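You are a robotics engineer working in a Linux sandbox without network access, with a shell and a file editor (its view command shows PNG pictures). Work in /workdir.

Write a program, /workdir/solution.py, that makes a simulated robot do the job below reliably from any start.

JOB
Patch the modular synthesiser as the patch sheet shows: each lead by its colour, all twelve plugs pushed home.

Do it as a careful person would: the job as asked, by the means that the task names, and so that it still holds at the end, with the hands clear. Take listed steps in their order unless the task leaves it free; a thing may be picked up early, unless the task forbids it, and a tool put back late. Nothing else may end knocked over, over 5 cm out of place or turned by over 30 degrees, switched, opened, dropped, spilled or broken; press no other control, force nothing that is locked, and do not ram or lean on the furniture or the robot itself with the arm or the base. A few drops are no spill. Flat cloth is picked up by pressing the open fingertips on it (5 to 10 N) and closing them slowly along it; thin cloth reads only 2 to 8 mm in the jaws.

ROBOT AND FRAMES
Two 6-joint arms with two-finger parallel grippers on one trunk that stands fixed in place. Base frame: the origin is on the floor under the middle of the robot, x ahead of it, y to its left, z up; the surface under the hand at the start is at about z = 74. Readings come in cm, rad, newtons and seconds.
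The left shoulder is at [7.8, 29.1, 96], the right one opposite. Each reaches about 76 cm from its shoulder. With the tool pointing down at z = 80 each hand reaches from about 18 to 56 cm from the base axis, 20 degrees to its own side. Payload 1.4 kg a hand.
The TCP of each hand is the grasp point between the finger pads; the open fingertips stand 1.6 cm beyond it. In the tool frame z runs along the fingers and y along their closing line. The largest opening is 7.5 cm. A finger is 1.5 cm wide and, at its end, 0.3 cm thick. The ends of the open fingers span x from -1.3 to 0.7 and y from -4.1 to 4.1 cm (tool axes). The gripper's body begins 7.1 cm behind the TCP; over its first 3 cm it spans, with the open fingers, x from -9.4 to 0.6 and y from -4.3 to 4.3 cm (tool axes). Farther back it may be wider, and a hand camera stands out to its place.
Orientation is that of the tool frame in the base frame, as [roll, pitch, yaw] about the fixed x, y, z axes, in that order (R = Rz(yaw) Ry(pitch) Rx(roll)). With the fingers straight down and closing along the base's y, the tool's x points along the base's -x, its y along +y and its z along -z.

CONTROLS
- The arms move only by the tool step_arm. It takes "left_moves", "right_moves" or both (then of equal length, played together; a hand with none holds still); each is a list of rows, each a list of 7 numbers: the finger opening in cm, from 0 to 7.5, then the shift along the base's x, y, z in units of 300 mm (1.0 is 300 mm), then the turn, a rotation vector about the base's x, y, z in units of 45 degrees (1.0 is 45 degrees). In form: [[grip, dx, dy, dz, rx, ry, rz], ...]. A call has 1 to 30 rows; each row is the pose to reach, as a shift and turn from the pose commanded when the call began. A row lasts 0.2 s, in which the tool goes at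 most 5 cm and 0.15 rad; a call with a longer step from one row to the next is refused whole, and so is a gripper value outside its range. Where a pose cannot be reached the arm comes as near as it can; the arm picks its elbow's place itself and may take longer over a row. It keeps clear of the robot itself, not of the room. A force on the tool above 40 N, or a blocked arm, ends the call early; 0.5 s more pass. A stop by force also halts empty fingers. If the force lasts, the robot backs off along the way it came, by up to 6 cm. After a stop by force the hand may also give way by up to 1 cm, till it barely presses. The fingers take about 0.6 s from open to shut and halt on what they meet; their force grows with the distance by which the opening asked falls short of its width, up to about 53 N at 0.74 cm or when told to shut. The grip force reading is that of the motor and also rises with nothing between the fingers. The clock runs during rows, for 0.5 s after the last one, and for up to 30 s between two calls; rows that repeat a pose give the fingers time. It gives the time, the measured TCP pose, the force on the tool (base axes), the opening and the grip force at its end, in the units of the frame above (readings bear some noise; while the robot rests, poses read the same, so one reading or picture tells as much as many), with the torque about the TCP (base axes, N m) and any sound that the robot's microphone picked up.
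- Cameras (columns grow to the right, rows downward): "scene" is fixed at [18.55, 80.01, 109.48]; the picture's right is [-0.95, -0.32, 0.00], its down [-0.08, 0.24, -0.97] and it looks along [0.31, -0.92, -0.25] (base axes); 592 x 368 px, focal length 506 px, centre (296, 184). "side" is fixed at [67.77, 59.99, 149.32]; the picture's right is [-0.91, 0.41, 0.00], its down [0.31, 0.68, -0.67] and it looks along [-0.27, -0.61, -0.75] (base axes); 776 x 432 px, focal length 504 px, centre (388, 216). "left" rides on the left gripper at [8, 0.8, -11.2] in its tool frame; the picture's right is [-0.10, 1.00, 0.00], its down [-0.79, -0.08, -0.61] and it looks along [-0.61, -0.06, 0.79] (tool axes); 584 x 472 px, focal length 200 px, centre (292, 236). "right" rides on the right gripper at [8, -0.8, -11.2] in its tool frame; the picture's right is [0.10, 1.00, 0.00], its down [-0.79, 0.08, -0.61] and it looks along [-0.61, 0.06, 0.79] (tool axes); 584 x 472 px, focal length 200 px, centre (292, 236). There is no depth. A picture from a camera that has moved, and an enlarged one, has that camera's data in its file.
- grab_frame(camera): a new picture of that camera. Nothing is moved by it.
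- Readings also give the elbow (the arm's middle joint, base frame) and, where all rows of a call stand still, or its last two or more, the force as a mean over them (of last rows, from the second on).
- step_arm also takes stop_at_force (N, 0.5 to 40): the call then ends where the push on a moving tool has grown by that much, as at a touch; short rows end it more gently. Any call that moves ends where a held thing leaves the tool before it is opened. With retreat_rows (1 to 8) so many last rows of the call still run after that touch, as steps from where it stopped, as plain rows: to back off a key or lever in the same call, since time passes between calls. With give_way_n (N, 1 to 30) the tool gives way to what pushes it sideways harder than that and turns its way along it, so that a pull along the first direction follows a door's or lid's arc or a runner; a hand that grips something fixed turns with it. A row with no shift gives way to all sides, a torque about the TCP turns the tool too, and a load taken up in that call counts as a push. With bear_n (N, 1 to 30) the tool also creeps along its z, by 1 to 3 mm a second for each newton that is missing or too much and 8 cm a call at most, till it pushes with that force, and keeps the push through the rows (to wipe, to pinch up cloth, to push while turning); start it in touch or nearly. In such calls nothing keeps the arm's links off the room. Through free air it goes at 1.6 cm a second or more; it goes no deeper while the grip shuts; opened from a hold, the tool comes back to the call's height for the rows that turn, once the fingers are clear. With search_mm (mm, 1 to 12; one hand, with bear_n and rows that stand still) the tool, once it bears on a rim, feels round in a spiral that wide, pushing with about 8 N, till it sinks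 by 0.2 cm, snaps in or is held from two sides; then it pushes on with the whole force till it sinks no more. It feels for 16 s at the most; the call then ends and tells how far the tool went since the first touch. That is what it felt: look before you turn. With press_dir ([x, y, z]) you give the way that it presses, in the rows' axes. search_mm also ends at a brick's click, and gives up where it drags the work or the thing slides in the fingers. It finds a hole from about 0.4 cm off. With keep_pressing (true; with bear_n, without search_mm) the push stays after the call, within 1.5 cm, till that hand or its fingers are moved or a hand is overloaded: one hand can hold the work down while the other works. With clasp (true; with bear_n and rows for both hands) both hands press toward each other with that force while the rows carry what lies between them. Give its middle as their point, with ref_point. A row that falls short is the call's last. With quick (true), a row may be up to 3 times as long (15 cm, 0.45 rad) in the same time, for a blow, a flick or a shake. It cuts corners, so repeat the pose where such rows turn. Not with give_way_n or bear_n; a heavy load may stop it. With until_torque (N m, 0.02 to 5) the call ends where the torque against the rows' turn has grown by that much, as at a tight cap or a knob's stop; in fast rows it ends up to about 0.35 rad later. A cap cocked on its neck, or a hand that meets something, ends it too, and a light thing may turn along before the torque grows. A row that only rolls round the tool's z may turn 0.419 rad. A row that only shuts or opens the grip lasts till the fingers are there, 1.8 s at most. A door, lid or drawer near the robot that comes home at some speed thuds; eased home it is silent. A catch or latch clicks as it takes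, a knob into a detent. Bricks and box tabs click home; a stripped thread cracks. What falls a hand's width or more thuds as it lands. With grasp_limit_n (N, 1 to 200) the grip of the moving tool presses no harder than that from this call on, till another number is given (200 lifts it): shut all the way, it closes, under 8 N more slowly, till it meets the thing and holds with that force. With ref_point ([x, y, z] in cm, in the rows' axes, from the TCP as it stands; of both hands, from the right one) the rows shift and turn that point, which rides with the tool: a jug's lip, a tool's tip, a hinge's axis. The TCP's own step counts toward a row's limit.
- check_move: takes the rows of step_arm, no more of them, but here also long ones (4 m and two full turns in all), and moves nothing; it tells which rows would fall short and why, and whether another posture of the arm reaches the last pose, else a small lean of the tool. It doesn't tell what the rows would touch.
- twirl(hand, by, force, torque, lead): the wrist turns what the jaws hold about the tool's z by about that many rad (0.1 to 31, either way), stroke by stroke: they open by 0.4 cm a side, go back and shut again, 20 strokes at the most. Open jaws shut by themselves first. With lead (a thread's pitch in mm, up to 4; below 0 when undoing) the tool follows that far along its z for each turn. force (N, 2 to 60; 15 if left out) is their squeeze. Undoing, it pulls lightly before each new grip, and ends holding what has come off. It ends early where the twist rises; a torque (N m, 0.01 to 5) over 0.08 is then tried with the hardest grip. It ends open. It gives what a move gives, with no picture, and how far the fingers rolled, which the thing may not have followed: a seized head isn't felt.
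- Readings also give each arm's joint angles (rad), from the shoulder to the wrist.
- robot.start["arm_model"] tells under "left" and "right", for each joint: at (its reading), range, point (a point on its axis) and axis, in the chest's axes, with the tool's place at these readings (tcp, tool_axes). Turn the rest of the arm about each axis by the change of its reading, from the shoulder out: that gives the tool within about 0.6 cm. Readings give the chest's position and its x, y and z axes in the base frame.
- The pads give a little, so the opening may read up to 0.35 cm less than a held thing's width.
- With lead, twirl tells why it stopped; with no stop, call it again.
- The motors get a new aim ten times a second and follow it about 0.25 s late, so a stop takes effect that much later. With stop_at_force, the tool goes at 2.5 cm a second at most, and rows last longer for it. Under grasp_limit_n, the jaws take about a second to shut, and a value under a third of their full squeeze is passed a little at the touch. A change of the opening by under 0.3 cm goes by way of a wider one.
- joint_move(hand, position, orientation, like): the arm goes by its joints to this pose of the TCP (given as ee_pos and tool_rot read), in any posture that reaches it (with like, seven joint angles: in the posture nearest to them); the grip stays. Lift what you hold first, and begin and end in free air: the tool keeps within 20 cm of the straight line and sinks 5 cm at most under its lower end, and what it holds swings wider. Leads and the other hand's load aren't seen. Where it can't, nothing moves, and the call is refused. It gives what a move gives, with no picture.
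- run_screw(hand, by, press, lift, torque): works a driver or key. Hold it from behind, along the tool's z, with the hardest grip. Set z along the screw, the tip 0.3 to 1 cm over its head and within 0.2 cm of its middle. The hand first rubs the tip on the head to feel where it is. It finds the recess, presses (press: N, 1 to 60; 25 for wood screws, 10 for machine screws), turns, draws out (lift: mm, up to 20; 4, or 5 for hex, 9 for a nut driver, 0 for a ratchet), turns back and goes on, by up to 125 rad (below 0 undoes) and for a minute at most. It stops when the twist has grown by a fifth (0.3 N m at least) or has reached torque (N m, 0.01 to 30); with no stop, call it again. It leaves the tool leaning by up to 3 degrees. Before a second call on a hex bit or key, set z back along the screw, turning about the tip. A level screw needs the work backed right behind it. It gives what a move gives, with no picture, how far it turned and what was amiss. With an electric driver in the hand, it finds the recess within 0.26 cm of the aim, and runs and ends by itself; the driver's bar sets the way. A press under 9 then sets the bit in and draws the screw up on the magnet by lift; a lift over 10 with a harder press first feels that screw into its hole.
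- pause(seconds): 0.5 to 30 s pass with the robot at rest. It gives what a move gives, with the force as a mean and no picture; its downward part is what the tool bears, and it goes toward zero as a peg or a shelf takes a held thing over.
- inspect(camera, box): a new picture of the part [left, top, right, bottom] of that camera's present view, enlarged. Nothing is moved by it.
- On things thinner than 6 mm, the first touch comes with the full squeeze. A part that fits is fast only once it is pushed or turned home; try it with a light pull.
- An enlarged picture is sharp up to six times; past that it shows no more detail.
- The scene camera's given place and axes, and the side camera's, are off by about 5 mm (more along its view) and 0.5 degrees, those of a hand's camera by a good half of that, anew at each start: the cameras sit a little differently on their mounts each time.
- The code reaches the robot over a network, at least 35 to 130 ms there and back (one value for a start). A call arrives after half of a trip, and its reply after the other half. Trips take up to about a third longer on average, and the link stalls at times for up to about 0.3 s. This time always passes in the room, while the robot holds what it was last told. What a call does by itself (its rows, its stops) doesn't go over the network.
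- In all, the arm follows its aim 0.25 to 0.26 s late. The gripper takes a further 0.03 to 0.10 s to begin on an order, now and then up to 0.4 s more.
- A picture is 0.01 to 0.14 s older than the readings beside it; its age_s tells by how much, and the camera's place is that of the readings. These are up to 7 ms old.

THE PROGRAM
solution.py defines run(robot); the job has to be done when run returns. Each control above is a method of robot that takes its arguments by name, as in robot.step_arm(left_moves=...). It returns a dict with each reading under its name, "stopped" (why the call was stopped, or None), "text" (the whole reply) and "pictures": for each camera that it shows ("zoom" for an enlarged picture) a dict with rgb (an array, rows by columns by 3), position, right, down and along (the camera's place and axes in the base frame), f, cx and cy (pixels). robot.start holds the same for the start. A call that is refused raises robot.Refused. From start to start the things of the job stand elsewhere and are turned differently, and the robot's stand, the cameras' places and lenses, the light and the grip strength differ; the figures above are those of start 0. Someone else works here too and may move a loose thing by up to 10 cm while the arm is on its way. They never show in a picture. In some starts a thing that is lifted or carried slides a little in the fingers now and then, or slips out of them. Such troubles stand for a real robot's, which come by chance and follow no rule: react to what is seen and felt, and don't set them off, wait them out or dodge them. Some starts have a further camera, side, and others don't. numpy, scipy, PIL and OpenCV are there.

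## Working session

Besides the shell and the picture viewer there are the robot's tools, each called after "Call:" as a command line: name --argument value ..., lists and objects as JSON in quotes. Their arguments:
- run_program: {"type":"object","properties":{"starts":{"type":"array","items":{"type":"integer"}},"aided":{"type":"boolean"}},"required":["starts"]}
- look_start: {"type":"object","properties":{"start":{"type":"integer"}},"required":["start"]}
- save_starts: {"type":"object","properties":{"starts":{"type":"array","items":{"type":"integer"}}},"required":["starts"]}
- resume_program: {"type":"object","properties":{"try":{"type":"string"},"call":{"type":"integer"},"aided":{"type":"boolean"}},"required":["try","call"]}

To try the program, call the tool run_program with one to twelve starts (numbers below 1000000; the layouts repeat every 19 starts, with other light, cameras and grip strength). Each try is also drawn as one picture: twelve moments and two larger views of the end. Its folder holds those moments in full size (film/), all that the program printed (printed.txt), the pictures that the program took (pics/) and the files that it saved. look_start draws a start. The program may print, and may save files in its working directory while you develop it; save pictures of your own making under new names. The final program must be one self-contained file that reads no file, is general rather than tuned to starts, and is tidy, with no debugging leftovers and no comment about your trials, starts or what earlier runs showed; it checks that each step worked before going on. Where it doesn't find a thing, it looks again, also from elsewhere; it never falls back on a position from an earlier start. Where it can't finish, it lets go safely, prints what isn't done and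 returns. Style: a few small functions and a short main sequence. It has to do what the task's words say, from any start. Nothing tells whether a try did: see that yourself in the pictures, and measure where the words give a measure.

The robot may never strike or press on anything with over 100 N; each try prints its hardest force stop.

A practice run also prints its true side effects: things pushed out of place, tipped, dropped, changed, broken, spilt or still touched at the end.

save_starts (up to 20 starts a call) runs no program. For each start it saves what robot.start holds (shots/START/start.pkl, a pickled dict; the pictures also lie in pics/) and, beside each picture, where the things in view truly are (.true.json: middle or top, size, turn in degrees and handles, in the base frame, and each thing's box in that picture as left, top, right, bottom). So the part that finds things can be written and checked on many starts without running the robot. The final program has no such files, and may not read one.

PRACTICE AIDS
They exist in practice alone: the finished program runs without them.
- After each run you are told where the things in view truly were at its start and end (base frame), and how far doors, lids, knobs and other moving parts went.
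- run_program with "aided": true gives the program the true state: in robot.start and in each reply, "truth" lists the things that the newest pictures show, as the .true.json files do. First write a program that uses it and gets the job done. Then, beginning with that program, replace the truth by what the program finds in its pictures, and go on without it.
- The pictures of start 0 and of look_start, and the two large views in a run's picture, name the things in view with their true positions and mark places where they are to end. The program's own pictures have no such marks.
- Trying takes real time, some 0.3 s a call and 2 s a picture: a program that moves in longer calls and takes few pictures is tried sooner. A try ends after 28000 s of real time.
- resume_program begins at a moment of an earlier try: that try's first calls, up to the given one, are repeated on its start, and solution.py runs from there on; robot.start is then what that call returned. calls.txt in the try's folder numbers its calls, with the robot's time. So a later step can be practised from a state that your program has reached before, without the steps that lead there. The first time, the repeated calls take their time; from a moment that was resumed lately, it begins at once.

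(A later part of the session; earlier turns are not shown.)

```bash
cd /workdir; cat src/b_plug.py src/c_arm.py
```

```text
# ---------------------------------------------------------------- seeing plugs

# Where a plug's outline is looked at: six points on the front face, then a pair on the sides at each z.
OUTLINE_Z = np.repeat([0.75, 0.55, 0.35, 0.1, -0.15, -0.4, -0.7, -1.0, -1.4, -1.8, -2.0, -2.25, -2.7, -3.1], 2)
WHOLE = np.ones(6 + len(OUTLINE_Z), bool)
BESIDE_JAWS = np.r_[WHOLE[:6], abs(OUTLINE_Z + 0.5) > 0.8]


@dataclass
class Fit:
    """A plug's pose, the covariance of its twist, and how well each point of its outline fits, from 0 to 1."""
    plug: Pose
    covariance: np.ndarray
    fitting: np.ndarray

    def shows(self, points):
        return self.fitting.sum() >= points and self.fitting[:6].sum() >= 1.8

    def merit(self):
        """How well the outline fits, less for a loose plug that would point up, sink into the ground or float."""
        pin = self.plug.R[:, 2]
        afloat = self.plug.p[2] - ground_under(self.plug.p) - resting_height(pin)
        return self.fitting.sum() - 10 * max(pin[2], 0) - min(max(-2 * afloat, afloat), 3)


def colour_mask(picture, colour):
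    """How surely each pixel has a lead's colour, from 0 to 1."""
    hue = LEADS[colour][0]
    hsv = cv2.cvtColor(blur(picture.rgb.astype(np.float32), 0.7) / np.float32(picture.white), cv2.COLOR_RGB2HSV)
    off = abs((hsv[..., 0] - hue + 180) % 360 - 180)
    saturation = hsv[..., 1] * np.interp(hsv[..., 2], (0, 25, 70, 160, 220), (0, 0.8, 0.92, 0.97, 1.3))
    ramp = (0.42, 0.7) if colour == "orange" else (0.3, 0.52) if hue < 60 else (0.22, 0.42)  # wood is a pale orange
    mask = np.clip(((11 if hue < 60 else 22) - off) / 4 + 0.5, 0, 1) * np.float32(np.interp(saturation, ramp, (0, 1)))
    highlight = cv2.getStructuringElement(cv2.MORPH_ELLIPSE, (3 + 2 * int(min(picture.f, 1200) / 160),) * 2)
    return np.where(hsv[..., 2] > 110, cv2.morphologyEx(mask, cv2.MORPH_CLOSE, highlight), mask)


def plug_outline(plug, eye):
    """Points on plugs' outlines as seen from `eye`, and the outward way at each."""
    pin, view = plug.R[..., None, :, 2], unit(plug.p - eye)[..., None, :]
    slant, across = dot(pin, view)[..., None], unit(np.cross(pin, view))
    away, ahead = np.cross(across, pin) * np.sign(slant), unit(pin - slant * view)
    sine, rounding = np.outer([0.52, 0.7, 0.86], [1, -1]).reshape(-1, 1), 0.12
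    cosine = np.sqrt(1 - sine ** 2)
    face_out = unit(sine * abs(slant) * across + cosine * ahead)
    face = (FACE - rounding) * pin + (PLUG_RADIUS - rounding) * (sine * across - cosine * away) + rounding * face_out
    z = OUTLINE_Z[:, None]
    radius = np.interp(z, *PLUG_PROFILE)
    taper = (radius - np.interp(z - 0.01, *PLUG_PROFILE)) / 0.01
    cosine = np.minimum(taper * abs(slant) / np.sqrt(1.0001 - slant ** 2), 0.9)
    radial = np.resize([1, -1], z.shape) * np.sqrt(1 - cosine ** 2) * across + cosine * away
    return (plug.p[..., None, :] + np.concatenate([face, z * pin + radius * radial], -2),
            np.concatenate([face_out, unit(radial - taper * pin)], -2))


def outline_contrast(picture, mask, plugs, gap):
    """How much higher the mask is `gap` inside the plugs' outlines than outside, at each point of them."""
    points, outward = plug_outline(plugs, picture.pose.p)
    return sample(mask, picture.pixels(points - gap * outward)) - sample(mask, picture.pixels(points + gap * outward))


def ground_under(points):
    return np.where(box_distance(points * [1, 1, 0], *CASE) < 0.5, 0, TABLE)


def resting_height(pins):
    """How high above the ground plugs rest with their pins pointing these ways."""
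    sine = -pins[..., 2]
    cosine = np.sqrt(1.0001 - sine ** 2)
    return np.maximum(PLUG_RADIUS * cosine + 0.9 * abs(sine), 0.17 * cosine + (FACE + PIN_LENGTH) * sine)


def in_work_area(points):
    return ((points > [-32, -36, TABLE - 3]) & (points < [24, 36, 8])).all(-1)


def guess_plugs(picture, colour):
    """Rough poses of what may be plugs, the likeliest first. They are sought where the colour is thickest."""
    mask, eye = colour_mask(picture, colour), picture.pose.p
    thickness = blur(cv2.distanceTransform(np.uint8(mask > 0.6), cv2.DIST_L2, 5), 1.0)
    peaks = (thickness > picture.f / 170) & (thickness >= cv2.dilate(thickness, np.ones((9, 9), np.uint8)))
    pins = unit(heading(np.arange(24) * np.pi / 12) - np.array([0, 0.4, 1, 2.5])[:, None, None] * Z).reshape(-1, 3)
    soft, found = blur(mask, max(0.6, picture.f / 300)), []
    for ray, half_width in zip(picture.rays(np.argwhere(peaks)[:, ::-1] + 0.5), thickness[peaks]):
        by_size = PLUG_RADIUS * picture.f / (half_width + 0.7)
        depths = (np.array([[TABLE], [0]]) + resting_height(pins) - eye[2]) / min(ray[2], -1e-3)
        depths = np.vstack([depths, by_size + 0 * depths[0]])[..., None] + np.zeros(3)
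        places = eye + depths[..., None] * ray + np.array([-0.3, 0.2, 0.7])[:, None] * pins[:, None]
        some = in_work_area(places) & (abs(np.log(np.maximum(depths, 1) / by_size)) < 0.4)
        if some.any():
            plugs = pointing(places[some], np.broadcast_to(pins[:, None], places.shape)[some])
            contrast = outline_contrast(picture, soft, plugs, 0.22)
            parts = np.stack([part.mean(1) for part in np.split(contrast, [6, 22], 1)])
            afloat = abs(plugs.p[:, 2] - ground_under(plugs.p) - resting_height(plugs.R[..., 2]))
            end_on = abs(plugs.R[..., 2] @ unit(ray)) > 0.88
            scores = (parts.sum(0) + parts.min(0)) / 4 - 0.03 * afloat - end_on
            found.append((scores.max(), plugs[np.argmax(scores)]))
    guesses = []
    for score, plug in sorted(found, key=lambda item: -item[0]):
        if score > 0.42 and all(norm(np.cross(plug.p - other.p, unit(plug.p - eye))) > 2 for other in guesses):
            guesses.append(plug)
            plug.score = score  # DEV
            note('guess %s %.2f' % (colour, score), plug.p, plug.R[:, 2])  # DEV
    return guesses


def snap_outline(picture, mask, guess, prior, visible, twist):
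    """Draw a plug's outline, from `twist` of a guess on, to the edges of the masked colour."""
    smooth, scale = blur(picture.rgb.astype(np.float32), 0.8), picture.scale(guess.p)

    def pixels(twists):
        return picture.pixels(plug_outline(guess.twisted(twists), picture.pose.p)[0])

    for reach in np.maximum(2, np.round(np.array([0.3, 0.15, 0.07, 0.04]) * scale)):
        points, outward = plug_outline(guess.twisted(twist), picture.pose.p)
        inward = unit(picture.pixels(points - 0.01 * outward) - picture.pixels(points))
        found, rise = nearest_edge(smooth, picture.pixels(points), inward, reach, mask)
        usable = visible & (rise > 3) & picture.shows(found, 3)
        twist, covariance, errors = robust_fit(lambda t: dot(pixels(t) - found, inward), twist, prior,
                                               usable * 0.15, max(0.7, reach / 4))
    return Fit(guess.twisted(twist), covariance, usable * np.exp(-0.5 * (errors / (0.5 + 0.012 * scale)) ** 2))


def fit_plug(picture, colour, guess, prior, visible=WHOLE):
    """Fit a plug's outline near a guess whose twist has the covariance `prior`."""
    mask, scale, inverse = colour_mask(picture, colour), picture.scale(guess.p), np.linalg.inv(prior)

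    def score(twists, sigma):
        contrast = outline_contrast(picture, blur(mask, max(sigma * scale, 0.7)), guess.twisted(twists), 1.3 * sigma)
        return contrast @ np.where(visible, 1, 0.3) + contrast[:, :6].sum(1) - 0.2 * dot(twists @ inverse, twists)

    fit = snap_outline(picture, mask, guess, prior, visible, random_search(score, prior, np.geomspace(0.2, 0.07, 5)))
    fitlog(picture, colour, guess, prior, fit)  # DEV
    return fit


def fit_loose_plug(picture, colour, guess, doubt=0.15):
    """Fit a plug at whichever slant to the view suits best; one that lies flat, within `doubt`, is preferred."""
    eye, mask = picture.pose.p, colour_mask(picture, colour)
    first = fit_plug(picture, colour, guess, spread(0.2, 0.3, 1.5, guess.p - eye))
    view, pin = unit(first.plug.p - eye), first.plug.R[:, 2]
    ahead, face = unit(pin - (pin @ view) * view), first.plug.p + FACE * pin
    fits = [(0, first)]
    for slant in np.radians([-50, -22, 22, 50]):
        pin = np.cos(slant) * ahead + np.sin(slant) * view
        fit = snap_outline(picture, mask, pointing(face - FACE * pin, pin), spread(0.25, 0.3, 2, view), WHOLE, np.zeros(6))
        fits.append((0, fit))
    for ground in (TABLE, 0):
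        pin = unit(ahead - ahead[2] / min(view[2], -0.05) * view)
        flat = pointing(face + (ground + PLUG_RADIUS - face[2]) / min(view[2], -0.05) * view - FACE * pin, pin)
        if norm(flat.p - first.plug.p) < 6 and ground_under(flat.p) == ground:
            fit = snap_outline(picture, mask, flat, np.diag([0.015, 0.015, 0.3, 2, 2, doubt]) ** 2, WHOLE, np.zeros(6))
            fits.append((4 - abs(fit.plug.R[2, 2]) / 0.05 - abs(fit.plug.p[2] - flat.p[2]) / (2 * doubt), fit))
    note('   starts', ' '.join('%.0f(%.2f,%.1f)' % (m + f.merit(), f.plug.R[2, 2], f.plug.p[2]) for m, f in fits))  # DEV
    best = max(fits, key=lambda item: item[0] + item[1].merit())[1]
    fitlog(picture, colour, guess, None, best)  # DEV
    return best


def spread(angle, shift, depth=0.0, view=Z):
    """A twist's covariance: `angle` and `shift` every way, and `depth` more along `view`."""
    covariance = np.diag([angle] * 3 + [shift] * 3) ** 2
    covariance[3:, 3:] += depth ** 2 * np.outer(unit(view), unit(view))
    return covariance


def held_spread(tool, plug):
    """The covariance of a held plug's twist: it may have slid and turned between the jaws, but hardly across them."""
    closing = tool.R[:, 1]
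    covariance = spread(0.025, 0.25, 0.25, plug.R[:, 2])
    covariance[:3, :3] += 0.06 ** 2 * np.outer(closing, closing)
    return covariance


# ---------------------------------------------------------------- the arms

class Trouble(Exception):
    """A step did not work."""


def gravity_torques(points, axes, tool):
    """Roughly what the arm's weight puts on its second to fifth joint, in N m."""
    masses = ((1.4, points[..., 1:3, :].mean(-2), 2), (1.0, points[..., 2:4, :].mean(-2), 3),
              (0.9, points[..., 4, :], 4), (0.7, tool.p - 7 * tool.R[..., 2], 6))
    return np.stack([sum(0.098 * kg * dot(axes[..., j, :], np.cross(Z, centre - points[..., j, :]))
                         for kg, centre, link in masses if link > j) for j in range(1, 5)], -1)


class Arm:
    """One arm, moved in the synth frame.

    The motors' readings are off by joint offsets, sag and a shift, and the camera sits askew on its mount. A Kalman
    filter learns these errors from each picture of the panel; its last six values take what is left, and fade as the
    arm moves.
    """
    OFFSETS, SAG, SHIFT, MOUNT, REST = slice(0, 6), slice(6, 10), slice(10, 13), slice(13, 19), slice(19, 25)
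    PRIOR = np.repeat([0.04, 0.002, 0.01, 1.2, 0.006, 0.25, 0.004, 0.12], [6, 3, 1, 3, 3, 3, 3, 3])

    def __init__(self, rig, hand):
        self.rig, self.hand = rig, hand
        self.lens = Picture.of(rig.robot.start["pictures"][hand])
        self.mount = self.reading().inverse() @ self.lens.pose
        self.errors, self.doubt = np.zeros(len(self.PRIOR)), np.diag(self.PRIOR ** 2)
        self.opening, self.aim, self.looks, self.grip = 7.5, self.joints(), 0, None

    def reading(self):
        return Pose(np.array(self.rig.state[f"{self.hand}_ee_pos"]),
                    Rotation.from_euler("xyz", self.rig.state[f"{self.hand}_tool_rot"]).as_matrix())

    def joints(self):
        return joint_angles(self.hand, self.reading())

    def width(self):
        return self.rig.state[f"{self.hand}_gripper_width"]

    def joint_errors(self, q):
        sag = self.errors[self.SAG] * gravity_torques(*arm_chain(self.hand, q))
        return self.errors[self.OFFSETS] + sag @ np.eye(6)[1:5]

    def tool_error(self):
        return self.errors[self.REST] + np.r_[0, 0, 0, self.errors[self.SHIFT]]

    def pose(self, q=None):
        """The tool's true pose at these joint readings (by default the present ones)."""
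        q = self.joints() if q is None else q
        return self.rig.synth.inverse() @ arm_chain(self.hand, q + self.joint_errors(q))[2].twisted(self.tool_error())

    def joints_for(self, tool):
        """What the joints read when the tool truly is at these poses."""
        q = joint_angles(self.hand, (self.rig.synth @ tool).twisted(-self.tool_error()))
        return q - self.joint_errors(q - self.errors[self.OFFSETS])

    def camera(self, tool=None):
        return (tool or self.pose()) @ self.mount.twisted(self.errors[self.MOUNT])

    def error_slopes(self):
        """How each error twists the camera."""
        q = self.joints()
        points, axes, tool = arm_chain(self.hand, q + self.joint_errors(q))
        lens = (tool @ self.mount).p
        joints = np.hstack([axes, np.cross(axes, lens - points)]).T
        rest = np.eye(6)
        rest[3:, :3] = np.cross(np.eye(3), lens - tool.p).T
        slopes = [joints, joints[:, 1:5] * gravity_torques(points, axes, tool), np.eye(6)[:, 3:],
                  np.kron(np.eye(2), tool.R), rest]
        return np.kron(np.eye(2), self.rig.synth.R.T) @ np.hstack(slopes)

    def zoom(self, at=None, radius=None):
        picture = self.rig.photograph(self.hand, replace(self.lens, pose=self.camera()), at, radius)
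        relog(replace(picture, pose=self.camera()), '')  # DEV
        return replace(picture, pose=self.camera())

    def look(self):
        """A picture, and whether the panel was found in it; the arm's errors are learnt from that."""
        picture, slopes = self.zoom(), self.error_slopes()
        expected = slopes @ self.doubt @ slopes.T
        found = picture.pose.p[2] > 2.5 and locate_camera(picture, expected + spread(0.002, 0.05))
        if found:
            gain = self.doubt @ slopes.T @ np.linalg.inv(expected + 4 * found[1] + 1e-8 * np.eye(6))
            self.errors += gain @ found[0]
            self.doubt -= gain @ slopes @ self.doubt
            self.doubt = (self.doubt + self.doubt.T) / 2
            self.looks += 1
            picture.pose = self.camera()
        if found and picture.pose.p[2] > 15:
            picture.white = self.lens.white = grey_tint(picture)
        relog(picture, 'located' if found else 'UNLOCATED')  # DEV
        return picture, bool(found)

    def play(self, rows, opening=None, **options):
        """Play rows of joint angles; tells why the call was stopped, if it was."""
        self.opening = self.opening if opening is None else opening
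        twists = arm_chain(self.hand, self.aim)[2].twist_to(arm_chain(self.hand, np.array(rows))[2])
        moves = np.column_stack([np.full(len(rows), self.opening), twists[:, 3:] / 30, twists[:, :3] / (np.pi / 4)])
        before = self.reading()
        self.rig.state = self.rig.robot.step_arm(**{f"{self.hand}_moves": moves.tolist()}, **options)
        stopped = self.rig.state["stopped"]
        self.rig.snaps += "snap" in str(self.rig.state.get("heard"))
        self.aim = self.joints() if stopped else rows[-1]
        moved = before.twist_to(self.reading())
        fade = np.ones(len(self.PRIOR))
        fade[self.REST] = np.exp(-norm(moved[:3]) / 0.8 - norm(moved[3:]) / 20 - 0.01)
        self.errors *= fade
        self.doubt = self.doubt * np.outer(fade, fade) + np.diag((1 - fade ** 2) * self.PRIOR ** 2)
        played(self, len(rows))  # DEV
        return stopped

    def steer(self, aims, speed=4.0, hold=0, **options):
        """Lead the aim through these joint angles, by `speed` cm a row at most, and keep it for `hold` rows."""
        aims = np.vstack([self.aim, aims])
        fine = np.vstack([np.linspace(a, b, 10, endpoint=False) for a, b in zip(aims, aims[1:])] + [aims[-1]])
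        tools = arm_chain(self.hand, fine)[2]
        steps = tools[:-1].twist_to(tools[1:])
        times = np.r_[0, np.cumsum(np.maximum(norm(steps[:, :3]) / 0.135, norm(steps[:, 3:]) / speed) + 1e-6)]
        ticks = np.r_[np.linspace(0, times[-1], int(np.ceil(times[-1])) + 1)[1:], [times[-1]] * hold]
        rows = np.column_stack([np.interp(ticks, times, angles) for angles in fine.T])
        for part in np.array_split(rows, (len(rows) + 19) // 20):
            stopped = self.play(part, **options)
            if stopped:
                return stopped
        return None

    def follow(self, path, speed=4.0, **options):
        """Go through joint angles, aiming ahead of each joint by what its friction holds it back."""
        path = np.vstack([self.joints(), path])
        ahead = [np.clip(self.aim - path[0], -SLACK, SLACK)]
        for move in np.diff(path, axis=0):
            ahead.append(np.where(abs(move) > 0.0015, SLACK * np.sign(move), ahead[-1]))
        stopped = self.steer((path + ahead)[1:], speed, **options)
        if stopped:
            raise Trouble(f"the {self.hand} arm was stopped on its way")

    def rest(self):
        """Wait till the arm stands still in free air; what it then lags beyond friction is an error of the aim."""
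        limit = 1.6 * SLACK + 0.005
        for _ in range(2):
            if (abs(self.aim - self.joints()) > limit).any():
                note('  rest', 1e3 * (self.aim - self.joints()))  # DEV
                self.play([self.aim])
        self.aim = self.joints() + np.clip(self.aim - self.joints(), -limit, limit)

    def move(self, *goals, speed=2.0, **options):
        """Go straight from pose to pose."""
        path = []
        for start, goal in zip((self.pose(),) + goals, goals):
            twist = start.twist_to(goal)
            shares = np.linspace(0, 1, 2 + int(norm(twist[3:]) / 2.5 + norm(twist[:3]) / 0.2))[1:]
            path.extend(self.joints_for(start.twisted(np.outer(shares, twist))))
        self.follow(np.clip(path, JOINT_LOW, JOINT_HIGH), speed, **options)

    def settle(self, goal, tolerance=0.1, tries=3):
        """Go to a nearby pose and correct until the fingertips rest within `tolerance` of their place."""
        def miss():
            return norm((self.pose().outer(FINGERTIP[None]) - goal.outer(FINGERTIP[None]))[0] * [1, 1, 0.6])

        self.move(goal, speed=1.5, hold=1)
        for k in range(tries):
            if miss() < tolerance:
                break
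            error, lag = self.joints_for(goal) - self.joints(), self.aim - self.joints()
            ahead = np.sign(error) * np.maximum(lag * np.sign(error), SLACK)
            self.play([self.joints() + np.where(abs(error) > 0.25 * SLACK, error + ahead, lag / 2)])
        note('settle', k, '%.2f' % miss(), self.pose().twist_to(goal)[3:], np.degrees(self.pose().twist_to(goal)[:3]))  # DEV

    def pushing_aim(self, tool, force):
        """The aim with which the soft joints hold the tool at a pose while it pushes down with `force`."""
        q = self.joints_for(tool)
        points, axes, at = arm_chain(self.hand, q)
        return q - force * np.cross(axes, at.outer(FINGERTIP[None]) - points)[..., 2] / STIFFNESS

    def set_opening(self, opening):
        self.play([self.aim], opening)
        return self.width()


class Rig:
    """The robot, its last readings, and what is known of the synth."""

    def __init__(self, robot):
        self.robot, self.state = robot, robot.start
        self.synth = None  # its pose in the base frame
        self.fixed = None  # the name of the fixed camera that found it, and its view
        self.seated = {}  # jack: the colour of the plug in it
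        self.arms = [Arm(self, hand) for hand in HANDS]
        self.busy = None  # the arm that is over the table
        self.clutter = np.zeros((0, 3))  # places on the table where leads lie
        self.snaps = self.failures = 0
        self.random = np.random.default_rng(0)

    def jacks_of(self, colour):
        return [jack for jack, held in self.seated.items() if held == colour]

    def photograph(self, camera, view, at=None, radius=None):
        """A picture from a camera whose whole `view` is known, enlarged to show `radius` around the point `at`."""
        if at is None:
            reply = self.robot.grab_frame(camera=camera)
        else:
            half = view.size * np.clip(radius * view.scale(at) / view.size.min(), 1 / 12, 1 / 2)
            middle = np.clip(view.pixels(at[None])[0], half, view.size - half)
            box = [int(round(edge)) for edge in (*(middle - half), *(middle + half))]
            reply = self.robot.inspect(camera=camera, box=box)
        data = reply["pictures"][camera if at is None else "zoom"]
        tapped(reply); keep(camera, replace(Picture.of(data), pose=view.pose, white=view.white))  # DEV
        return replace(Picture.of(data), pose=view.pose, white=view.white)
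```

```bash
cd /workdir; cat src/d_plan.py src/e_find.py
```

```text
# ---------------------------------------------------------------- planning

OPEN = 2.2  # the jaws' opening around a plug
ARCH = 11.0  # how high a plugged lead stands over the panel
TIPS = 12


def gripper_spheres(hand, opening):
    """Spheres (x, y, z, radius) that outline the gripper in the tool frame; the first TIPS are on its fingertips.

    An open fingertip has a radius below zero, as it may rest on what a plug lies on.
    """
    spheres = [(x, side * (gap / 2 + 0.3), 1.6, radius) for gap, radius in ((1.1, 0), (opening, -0.3))
               for x in (-0.45, 0.7) for side in (1, -1)]
    for z in (0.5, -0.6, -1.6, -2.6, -3.6, -4.8, -6):
        back = np.interp(z, (-4.8, -3.1, 1.6), (-9.5, -5, -0.45))
        thickness = np.interp(z, (-5.3, -1, 1.6), (2.1, 0.65, 0.3))
        spheres += [(x, side * (opening / 2 + thickness), z, 0)
                    for x in np.linspace(back, 0.7, 2 + int(-back / 2)) for side in (1, -1)]
    spheres += [(*point, 0.2) for point in grid(np.linspace(-9.4, 0.6, 5), np.linspace(-4.3, 4.3, 4), [-7.1])]
    spheres += [(*point, 0.2) for point in grid([-9.4, -4.4, 0.6], [-4.3, 4.3], [-10])]
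    spheres += [(-4.4, 0, -12, 3.3), (-4.4, 0, -17, 6)]
    side = 0.8 if hand == "left" else -0.8
    return np.float32(spheres + [(1.5, side, -11.2, 0.7), (4.5, side, -11.2, 0.7), (8, side, -11.2, 1.6)])


def room_distance(rig, points, stand=18.0, spare=None):
    """How far points are from the table, the synth and its plugs (but the one in `spare`), and the things around."""
    points = np.float32(points)
    boxes = [CASE, ((3.2, -20.5, -9), (5, 20.5, 1.6)), ((-14, -36, -9), (11, -27, -2.5))]
    boxes += [(JACKS[jack] - 0.65, JACKS[jack] + [0.65, 0.65, 4.0]) for jack in rig.seated if jack != spare]
    in_base = np.float32(rig.synth.outer(points.reshape(-1, 3))).reshape(points.shape)
    in_base[..., 1] = abs(in_base[..., 1])
    return np.min([points[..., 2] - TABLE, 0.94 * (stand - points[..., 0]) + 0.34 * (points[..., 2] - TABLE),
                   box_distance(in_base, (-20, -1, 76), (17.5, 45.5, 86)), box_distance(in_base, (-2, 23, 76), (14, 37, 125)),
                   *(box_distance(points, *box) for box in boxes)], 0)


def clearances(arm, tools, opening=OPEN, **room):
    """How far each sphere of the gripper is from the room, at each pose."""
    spheres = gripper_spheres(arm.hand, opening)
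    return room_distance(arm.rig, tools.outer(spheres[:, :3]), **room) - spheres[:, 3]


def brushing(arm, tools):
    """How deep the gripper is among the plugged leads' arches, at each pose."""
    spheres = gripper_spheres(arm.hand, OPEN)[::-3]
    points, depth = np.float32(tools.outer(spheres[:, :3])), np.zeros(tools.p.shape[:-1])
    for colour in set(arm.rig.seated.values()):
        ends = np.array([JACKS[jack] for jack, held in arm.rig.seated.items() if held == colour])
        if len(ends) == 2:
            inside = spheres[:, 3] - box_distance(points, ends.min(0) - [2, 2, 0], ends.max(0) + [2, 2, ARCH])
            depth += np.clip(inside, 0, 2).mean(-1)
    return depth


def plan_way(arm, goal, tether=None, stand=18.0):
    """Joint angles that lead to a tool pose, clear of the room; a tether (place, length) keeps the fingertips near."""
    start, end = arm.joints(), np.clip(arm.joints_for(goal), JOINT_LOW, JOINT_HIGH)
    offsets = np.vstack([grid([0, -5], [0], [0, 3, 7, 12, 18]), [-10, 0, 3]])
    first, last = (np.clip(arm.joints_for(pose.shifted(offsets)), JOINT_LOW, JOINT_HIGH) for pose in (arm.pose(), goal))
    ways = np.array([[start, a, b, end] for a in first for b in last])
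    along = np.concatenate([np.linspace(ways[:, k], ways[:, k + 1], count, axis=1) for k, count in enumerate((4, 12, 4))], 1)
    tools = arm.pose(along.reshape(-1, 6))
    tools = Pose(tools.p.reshape(len(ways), -1, 3), tools.R.reshape(len(ways), -1, 3, 3))
    costs = norm(np.diff(tools.p, axis=1)).sum(1) / 25 + 1.5 * brushing(arm, tools).sum(1)
    if tether:
        costs += 2 * np.maximum(norm(tools.p - tether[0]).max(1) - tether[1], 0)
    best = np.inf, None
    for k in np.argsort(costs):
        if costs[k] < best[0]:
            room = clearances(arm, tools[k], arm.opening, stand=stand).min(1)
            wanted = np.minimum(np.minimum(room[0] + 0.4 * norm(tools.p[k] - tools.p[k, 0]), 3.5),
                                room[-1] + 0.4 * norm(tools.p[k] - tools.p[k, -1]))
            best = min(best, (costs[k] + 3 * np.maximum(wanted - room, 0).max(), k))
    note('way', 'cost %.1f (%.1f)' % (best[0], costs[best[1]]), offsets[best[1] // len(offsets)], offsets[best[1] % len(offsets)])  # DEV
    return ways[best[1], 1:]


def within_reach(arm, tool, shift):
    """The tool pose shifted by as much of `shift` as the arm can reach, but by a third of it at least."""
    tools = tool.shifted(np.outer(np.linspace(1, 1 / 3, 9), shift))
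    return tools[np.argmax(np.minimum(joint_margin(arm.joints_for(tools)), -0.02))]


def tipped_to_reach(arm, tool):
    """Joint angles for a tool pose that is tipped forward as far as the arm needs to reach it."""
    side = heading(arm.joints_for(tool)[0] + np.pi / 2) @ arm.rig.synth.R
    q = arm.joints_for(tool.twisted(np.outer(np.arange(0, -1.8, -0.1), np.r_[side, 0, 0, 0])))
    return np.clip(q[np.argmax(np.minimum(q - JOINT_LOW, JOINT_HIGH - q)[:, :4].min(1).clip(max=0.15))], JOINT_LOW, JOINT_HIGH)


def plan_view(arm, targets, eye):
    """A tool pose from which the camera, about at `eye`, sees most of the targets past the gripper; and its merit."""
    rng, count = arm.rig.random, 5000
    q = rng.uniform(JOINT_LOW, JOINT_HIGH, (count, 6))
    toward = arm.rig.synth.outer(eye[None])[0] - SHOULDERS[arm.hand]
    q[:, :5] = q[:, :5] * [0, 0, 0, 0.65, 0.6] + [np.arctan2(toward[1], toward[0]), 0.5, 1.5, 0.5, 0]
    R = arm.rig.synth.R.T @ arm_chain(arm.hand, q)[2].R
    eyes = eye + rng.normal(0, [3, 5, 3], (count, 3))
    tools = Pose(eyes - R @ arm.mount.p, R)
    q = arm.joints_for(tools)
    tools, q, eyes = (values[joint_margin(q) > 0.05] for values in (tools, q, eyes))
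    if not len(q):
        return None, -np.inf
    blind = np.zeros(arm.lens.size[::-1], np.float32)
    outline = arm.lens.pixels(gripper_spheres(arm.hand, OPEN + 1)[:-5, :3], arm.mount)
    outline = np.vstack([outline, outline + [0, 400]])
    cv2.fillConvexPoly(blind, cv2.convexHull(np.int32(outline)), 1)

    def seen(points):
        pixels = arm.lens.pixels(points, arm.camera(tools))
        sight = points + np.array([0.05, 0.1, 0.2])[:, None, None, None] * (eyes[:, None] - points)
        unhidden = (box_distance(sight, *CASE) > 0).all(0)
        return (arm.lens.shows(pixels, 25) & (sample(blind, pixels) == 0) & unhidden).mean(1)

    merit = (10 * seen(targets) + 4 * np.minimum(seen(np.array(list(JACKS.values()))), 0.5)
             - norm(eyes - eye) / 8 - 0.4 * abs(q - arm.joints()).max(1))
    best = np.argsort(-merit)[:60]
    merit = merit[best] + np.minimum(clearances(arm, tools[best]).min(1) - 6, 0) - 5 * brushing(arm, tools[best])
    return tools[best[np.argmax(merit)]], merit.max()


@dataclass
class Grip:
    """A way to take a plug: its pose in the shut jaws, the tool's pose, the way back from there, and the opening."""
    arm: Arm
    plug: Pose
    held: Pose
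    tool: Pose
    back: np.ndarray
    opening: float
    merit: float


def held_plug(angle, depth):
    """A plug in the tool frame, at `angle` from the fingers toward the camera, their tips `depth` past its axis."""
    pin = np.stack([np.sin(angle), 0 * angle, np.cos(angle)], -1)
    side = np.cross(Y, pin)
    sunk = np.sign(angle) * (depth - 0.575 * abs(np.cos(angle)))
    return Pose(FINGERTIP + 0.15 * pin + sunk[..., None] * side, np.stack([side, Y + 0 * pin, pin], -1))


def spun(plug, rolls):
    return plug @ Pose(np.zeros((len(rolls), 3)), turn(np.outer(rolls, Z)))


def stand_behind(plug):
    """Where the patch sheet's stand may begin."""
    return max(18.0, plug.p[0] + 2.5)


def best_grip(arm, plug, angles, skew, bonus, spare=None):
    """The best grip on a plug, or None.

    It is sought over the roll about the plug, the plug's angle in the jaws (in the range `angles`, each worth
    bonus(angle)), the jaws' skew to the plug, the fingertips' depth, and a shift aside that keeps a finger off a wall.
    """
    rng, room = arm.rig.random, dict(spare=spare, stand=stand_behind(plug))
    low, high = np.array([[-4, 4], angles, [-skew, skew], [0.1 if skew else 0.25, 0.75], np.array([-1, 1]) * (0.25 + skew / 2)]).T
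    level = unit(np.cross(Z, plug.R[:, 2]))

    def grips(options):
        roll, angle, skews, depth, aside = options.T
        held = held_plug(angle, depth)
        lying = spun(plug, roll).shifted(np.outer(aside, level)) @ Pose(0 * Z, turn(np.outer(skews, X)))
        tools = lying @ held.inverse()
        return held, tools, unit(lying.R[..., 0] * np.sign(angle)[:, None] - tools.R[..., 2] + 0.5 * Z)

    def merits(options):
        _, tools, back = grips(options)
        _, angle, skews, depth, aside = options.T
        q, rise = arm.joints_for(tools), tools.shifted(2.5 * back)
        margin = np.minimum(joint_margin(q), joint_margin(arm.joints_for(rise)) + 0.05)
        gaps = clearances(arm, tools, OPEN + 2 * np.median(abs(skews)), **room)
        fault = (np.maximum(-gaps.min(1), 0) + 5 * np.maximum(-margin, 0)
                 + np.maximum(1.5 - room_distance(arm.rig, plug.p + 4 * back, **room), 0))
        return (bonus(angle) + 4 * np.minimum(margin, 0.2) + 2 * np.minimum(gaps[:, TIPS:].min(1), 0.7)
                + 4 * np.minimum(depth, 0.6) + 0.5 * depth - 1.5 * abs(skews) - 1.5 * abs(aside) - 10 * fault
                - abs(tools.R[:, 2, 1]) - 2 * brushing(arm, tools) - 0.1 * abs(q - arm.joints()).max(1)), fault

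    options = rng.uniform(low, high, (12000 if skew else 3000, 5))
    reach = joint_margin(joint_angles(arm.hand, arm.rig.synth @ grips(options)[1]))
    options = options[(reach > -0.06) & (bonus(options[:, 1]) > -9)][:500]
    if not len(options):
        return None
    for size in (0.2, 0.12, 0.07, 0.04, 0.02):
        best = options[np.argsort(-merits(options)[0])[:8]]
        nearby = best[rng.integers(len(best), size=130)] + size * rng.normal(0, [0.7, 0.8, 1, 1.2, 2], (130, 5))
        options = np.clip(np.vstack([best, nearby]), low, high)
    merit, fault = merits(options)
    k = np.argmax(merit)
    held, tool, back = (value[k] for value in grips(options))
    grip = Grip(arm, plug, held, tool, back, OPEN + 2 * abs(options[k, 2]), merit[k])
    grip.text = '%s phi%d tilt%d skew%d e%.2f aside%.2f gap%.2f fault%.2f m%.1f' % (arm.hand[0], np.degrees(options[k, 1]), np.degrees(np.arcsin(tool.R[2, 1])), np.degrees(options[k, 2]), options[k, 3], options[k, 4], clearances(arm, tool[None], grip.opening, **room)[0, TIPS:].min(), fault[k], merit[k])  # DEV
    return grip if fault[k] < (0.9 if skew else 0.05) else None


def best_seat(arm, held, jack):
    """The best of a held plug's poses when it is home in a jack, and its merit."""
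    plugs = spun(home_pose(jack), np.radians(np.arange(0, 360, 6)))
    tools = plugs @ held.inverse()
    ahead = unit(tools.R[..., 2] * [1, 1, 0])
    plugs, tools, ahead = (values[ahead[:, 0] > 0] for values in (plugs, tools, ahead))
    margin = np.min([joint_margin(arm.joints_for(tools.shifted(by))) for by in (0 * Z, 6 * Z, -4 * ahead)]
                    + [joint_margin(arm.pushing_aim(tools, 18)) + 0.1], 0)
    gap = clearances(arm, tools, spare=jack)[:, TIPS:].min(1)
    merit = 4 * np.minimum(margin, 0.2) + 2 * np.minimum(gap - 0.9, 0) - 2 * brushing(arm, tools) + 0.8 * ahead[:, 0]
    merit[(margin < 0.01) | (gap < 0.1)] = -10
    return plugs[np.argmax(merit)], merit.max()


def inserting_grips(arm, plugs, jack, spare=None):
    """For each plug, the best grip with which the arm can both take it and push it into the jack, or None."""
    angles = np.radians([25, 40, 52, 60, 66, 71, 75])
    worth = np.array([best_seat(arm, held_plug(angle, 0.55), jack)[1] for angle in angles])
    worth = np.where(worth > -10, worth - 3 * (angles - np.radians(48)) ** 2, -200)
    return [best_grip(arm, plug, angles[[0, -1]], 0, lambda angle: np.interp(angle, angles, worth), spare) for plug in plugs]


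def carrying_grip(arm, plug):
    return best_grip(arm, plug, (-2.6, 2.6), 0.7, lambda angle: -20.0 * (abs(angle) < 0.4))


def best_place(grip, other, length):
    """Where to lay a held plug so that it can be taken again for inserting, or None.

    It lies clear of other leads, and points away from the place `other` if its lead is plugged in there.
    """
    arm = grip.arm
    x, y, yaw = grid([-18, -16.5, -15, -13.5, -12, -3.3, -2.3], np.arange(-20, 21, 2), np.radians(np.arange(0, 360, 15))).T
    pins = heading(yaw)
    plugs = Pose(np.stack([x, y, np.where(x > -5, 0, TABLE) + PLUG_RADIUS], 1), np.stack([Z + 0 * pins, np.cross(pins, Z), pins], -1))
    if other is None:
        tail = plugs.p - (length + 2) * pins
        merit = -0.4 * np.maximum(abs(tail[:, 1]) - 20, 0) - 4 * abs(pins[:, 0])
    else:
        away = (plugs.p - other) * [1, 1, 0]
        merit = 6 * (dot(unit(away), pins) - 1) - 0.3 * abs(norm(away) - (length - 9)) - 3 * np.maximum(norm(away) - length + 6, 0)
    flip = Pose(0 * Z, turn(np.pi * Z * (grip.held.R[0, 2] < 0)))
    tools, again = plugs @ flip @ grip.held.inverse(), plugs @ held_plug(np.radians(66), 0.5).inverse()
    margin = np.minimum(*(joint_margin(arm.joints_for(poses)) for poses in (tools, again)))
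    some = np.flatnonzero(margin > 0.03)
    some = some[np.argsort(-merit[some])[:300]]
    merit = merit[some] + 4 * np.minimum(margin[some], 0.2)
    for poses in (tools[some], again[some]):
        merit += 6 * np.minimum(clearances(arm, poses)[:, TIPS:].min(1) - 0.5, 0) - 2 * brushing(arm, poses)
    merit += np.minimum(norm(plugs.p[some, None] - arm.rig.clutter).min(1, initial=9), 2.2)
    note('place', plugs.p[some[np.argmax(merit)]], pins[some[np.argmax(merit)]], '%.1f' % merit.max()) if len(some) else None  # DEV
    return (plugs @ flip)[some[np.argmax(merit)]] if len(some) else None


# ---------------------------------------------------------------- finding things

PARKED = np.array([0.8, 0, 1.55, 1.35, 0, 0])


def find_synth(rig):
    """Find the synth with a fixed camera, or check that it still stands where it was found."""
    for camera in (name for name in ("scene", "side") if name in rig.robot.start["pictures"]):
        view = Picture.of(rig.robot.grab_frame(camera=camera)["pictures"][camera])
        for rough in likely_synth_poses(view):
            seen = replace(view, pose=rough.inverse() @ view.pose)
            picture = rig.photograph(camera, seen, 0 * Z, 15)
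            found = locate_camera(picture, placement_doubt(picture))
            if found:
                seen.pose = seen.pose.twisted(found[0])
                seen.white = grey_tint(seen)
                synth = view.pose @ seen.pose.inverse()
                synth = flat_pose(*synth.p[:2], np.arctan2(synth.R[1, 0], synth.R[0, 0]))
                if not rig.synth or norm(synth.outer(20 * Y[None]) - rig.synth.outer(20 * Y[None]))[0] + norm(synth.p - rig.synth.p) > 1:
                    rig.synth = synth
                    note('SYNTH', synth.p, np.degrees(rotvec(synth.R)[2]))  # DEV
                rig.fixed = camera, seen
                return True
    return False


def go(arm, goal, **limits):
    """Bring an arm's tool to a pose in free air, after parking the other arm."""
    rig = arm.rig
    if rig.busy not in (None, arm):
        park(rig.busy)
    rig.busy = arm
    arm.follow(plan_way(arm, goal, **limits), hold=2)
    arm.rest()


def park(arm):
    q = PARKED * [1 if arm.hand == "left" else -1, 1, 1, 1, 1, 1]
    arm.follow(plan_way(arm, arm.pose(q)) if arm is arm.rig.busy else [q])
    arm.rig.busy = None


def survey(rig, targets, eye, arms):
    """Look at the targets from about `eye` with one of the arms; gives that arm and its picture."""
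    for _ in range(3):
        views = [(arm, *plan_view(arm, targets, eye)) for arm in arms]
        arm, tool, merit = max(views, key=lambda view: view[2] + 2 * (view[0] is rig.busy))
        note('survey', arm.hand, eye, ['%.1f' % v[2] for v in views], arm.camera(tool).p if tool else None)  # DEV
        if tool:
            arm.opening = OPEN
            go(arm, tool)
            picture, located = arm.look()
            if located:
                return arm, picture
            find_synth(rig)
        eye = eye * [0.8, 0.7, 1]
    raise Trouble("the hand's camera doesn't show the panel")


def fit_from_side(rig, colour, plug, covariance):
    """A plug's pose, improved by the fixed camera if that shows its front end."""
    camera, view = rig.fixed
    if view.shows(view.pixels(plug.p[None]), 10)[0]:
        fit = fit_plug(rig.photograph(camera, view, plug.p, 3), colour, plug, covariance)
        if fit.shows(6):
            return fit.plug
    return plug


def locate_plug(arm, colour, rough):
    """The pose of a loose plug that the hand's camera shows near a rough pose, or None."""
    picture = arm.zoom(rough.p, 4)
    fits = [fit_loose_plug(picture, colour, guess) for guess in guess_plugs(picture, colour)[:2]]
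    return min((fit.plug for fit in fits if fit.shows(17)), key=lambda plug: norm(plug.p - rough.p), default=None)


def note_clutter(rig, picture, colour):
    """Remember where the other leads lie on the table."""
    others = sum(colour_mask(picture, other) for other in LEADS if other != colour)
    rays = picture.rays(np.argwhere(others > 0.5)[:, ::-1] + 0.5)
    points = picture.pose.p + rays * (TABLE - picture.pose.p[2]) / np.minimum(rays[:, 2:], -1e-3)
    rig.clutter = np.unique(np.round(points[in_work_area(points)]), axis=0)


def find_loose_plugs(rig, colour):
    """Look before the synth and behind it, from ever other places, for the loose plugs of a lead."""
    plugged = rig.jacks_of(colour)
    for attempt in range(6):
        behind = attempt % 2 and (attempt > 1 or not plugged)
        targets = grid([10.5, 14, 18] if behind else np.arange(-23, 2, 3), np.arange(-24, 25, 4), [TABLE + 1])
        targets[box_distance(targets, *CASE) < 0, 2] = 1
        for jack in plugged:
            targets = targets[norm(targets - JACKS[jack]) < LEADS[colour][1] + 4]
        eye = np.array([2 if behind else -16, targets[:, 1].mean(), 26]) + rig.random.normal(0, [2, 5, 1]) * min(rig.failures + attempt // 2, 2)
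        arm, picture = survey(rig, targets, eye, rig.arms)
        if not behind:
            note_clutter(rig, picture, colour)
        guesses = [guess for guess in guess_plugs(picture, colour) if not any(
            norm(np.cross(JACKS[jack] + 1.5 * Z - guess.p, unit(guess.p - picture.pose.p))) < 1.6 for jack in plugged)]
        plugs = []
        for guess in guesses[:4]:
            plug = len(plugs) + len(plugged) < 2 and locate_plug(arm, colour, guess)
            if plug and all(norm(plug.p - place) > 2 for place in [p.p for p in plugs] + [JACKS[jack] + Z for jack in plugged]):
                plugs.append(plug)
                report(rig, colour, 'found', plug)  # DEV
        if plugs:
            return plugs
    raise Trouble(f"no loose {colour} plug is in view")


def height_in_jack(picture, jack, colour):
    """How far a picture shows the plug in a jack to stand above home, or None."""
    fit = fit_plug(picture, colour, home_pose(jack).shifted(0.2 * Z), np.diag([0.03, 0.03, 0.03, 0.08, 0.08, 0.35]) ** 2)
    return fit.plug.p[2] - FACE if fit.shows(12) else None


def plug_heights(rig):
    """How far each plugged plug stands above home; None for one that no view shows in its jack."""
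    heights = dict.fromkeys(rig.seated)
    for attempt in range(6):
        doubtful = [jack for jack, height in heights.items() if height is None or (attempt < 3 and height > LOOSE)]
        if not doubtful:
            break
        targets = np.array([JACKS[jack] + Z for jack in doubtful])
        first = targets[rig.random.integers(len(targets))]
        eye = np.array([-20, (first if attempt else targets.mean(0))[1], 17]) + rig.random.normal(0, [2, 4, 2]) * min(attempt, 2)
        arm, _ = survey(rig, targets, eye, rig.arms)
        while doubtful:
            middle = np.array([-1.5, JACKS[doubtful[0]][1], 1])
            picture = arm.zoom(middle, 6.5)
            for jack in [jack for jack in doubtful if abs(JACKS[jack][1] - middle[1]) < 5.5]:
                doubtful.remove(jack)
                seen = [h for h in (heights[jack], height_in_jack(picture, jack, rig.seated[jack])) if h is not None]
                heights[jack] = min(seen, default=None)
        note('heights', {j: h and round(float(h), 2) for j, h in heights.items()})  # DEV
    return heights
```

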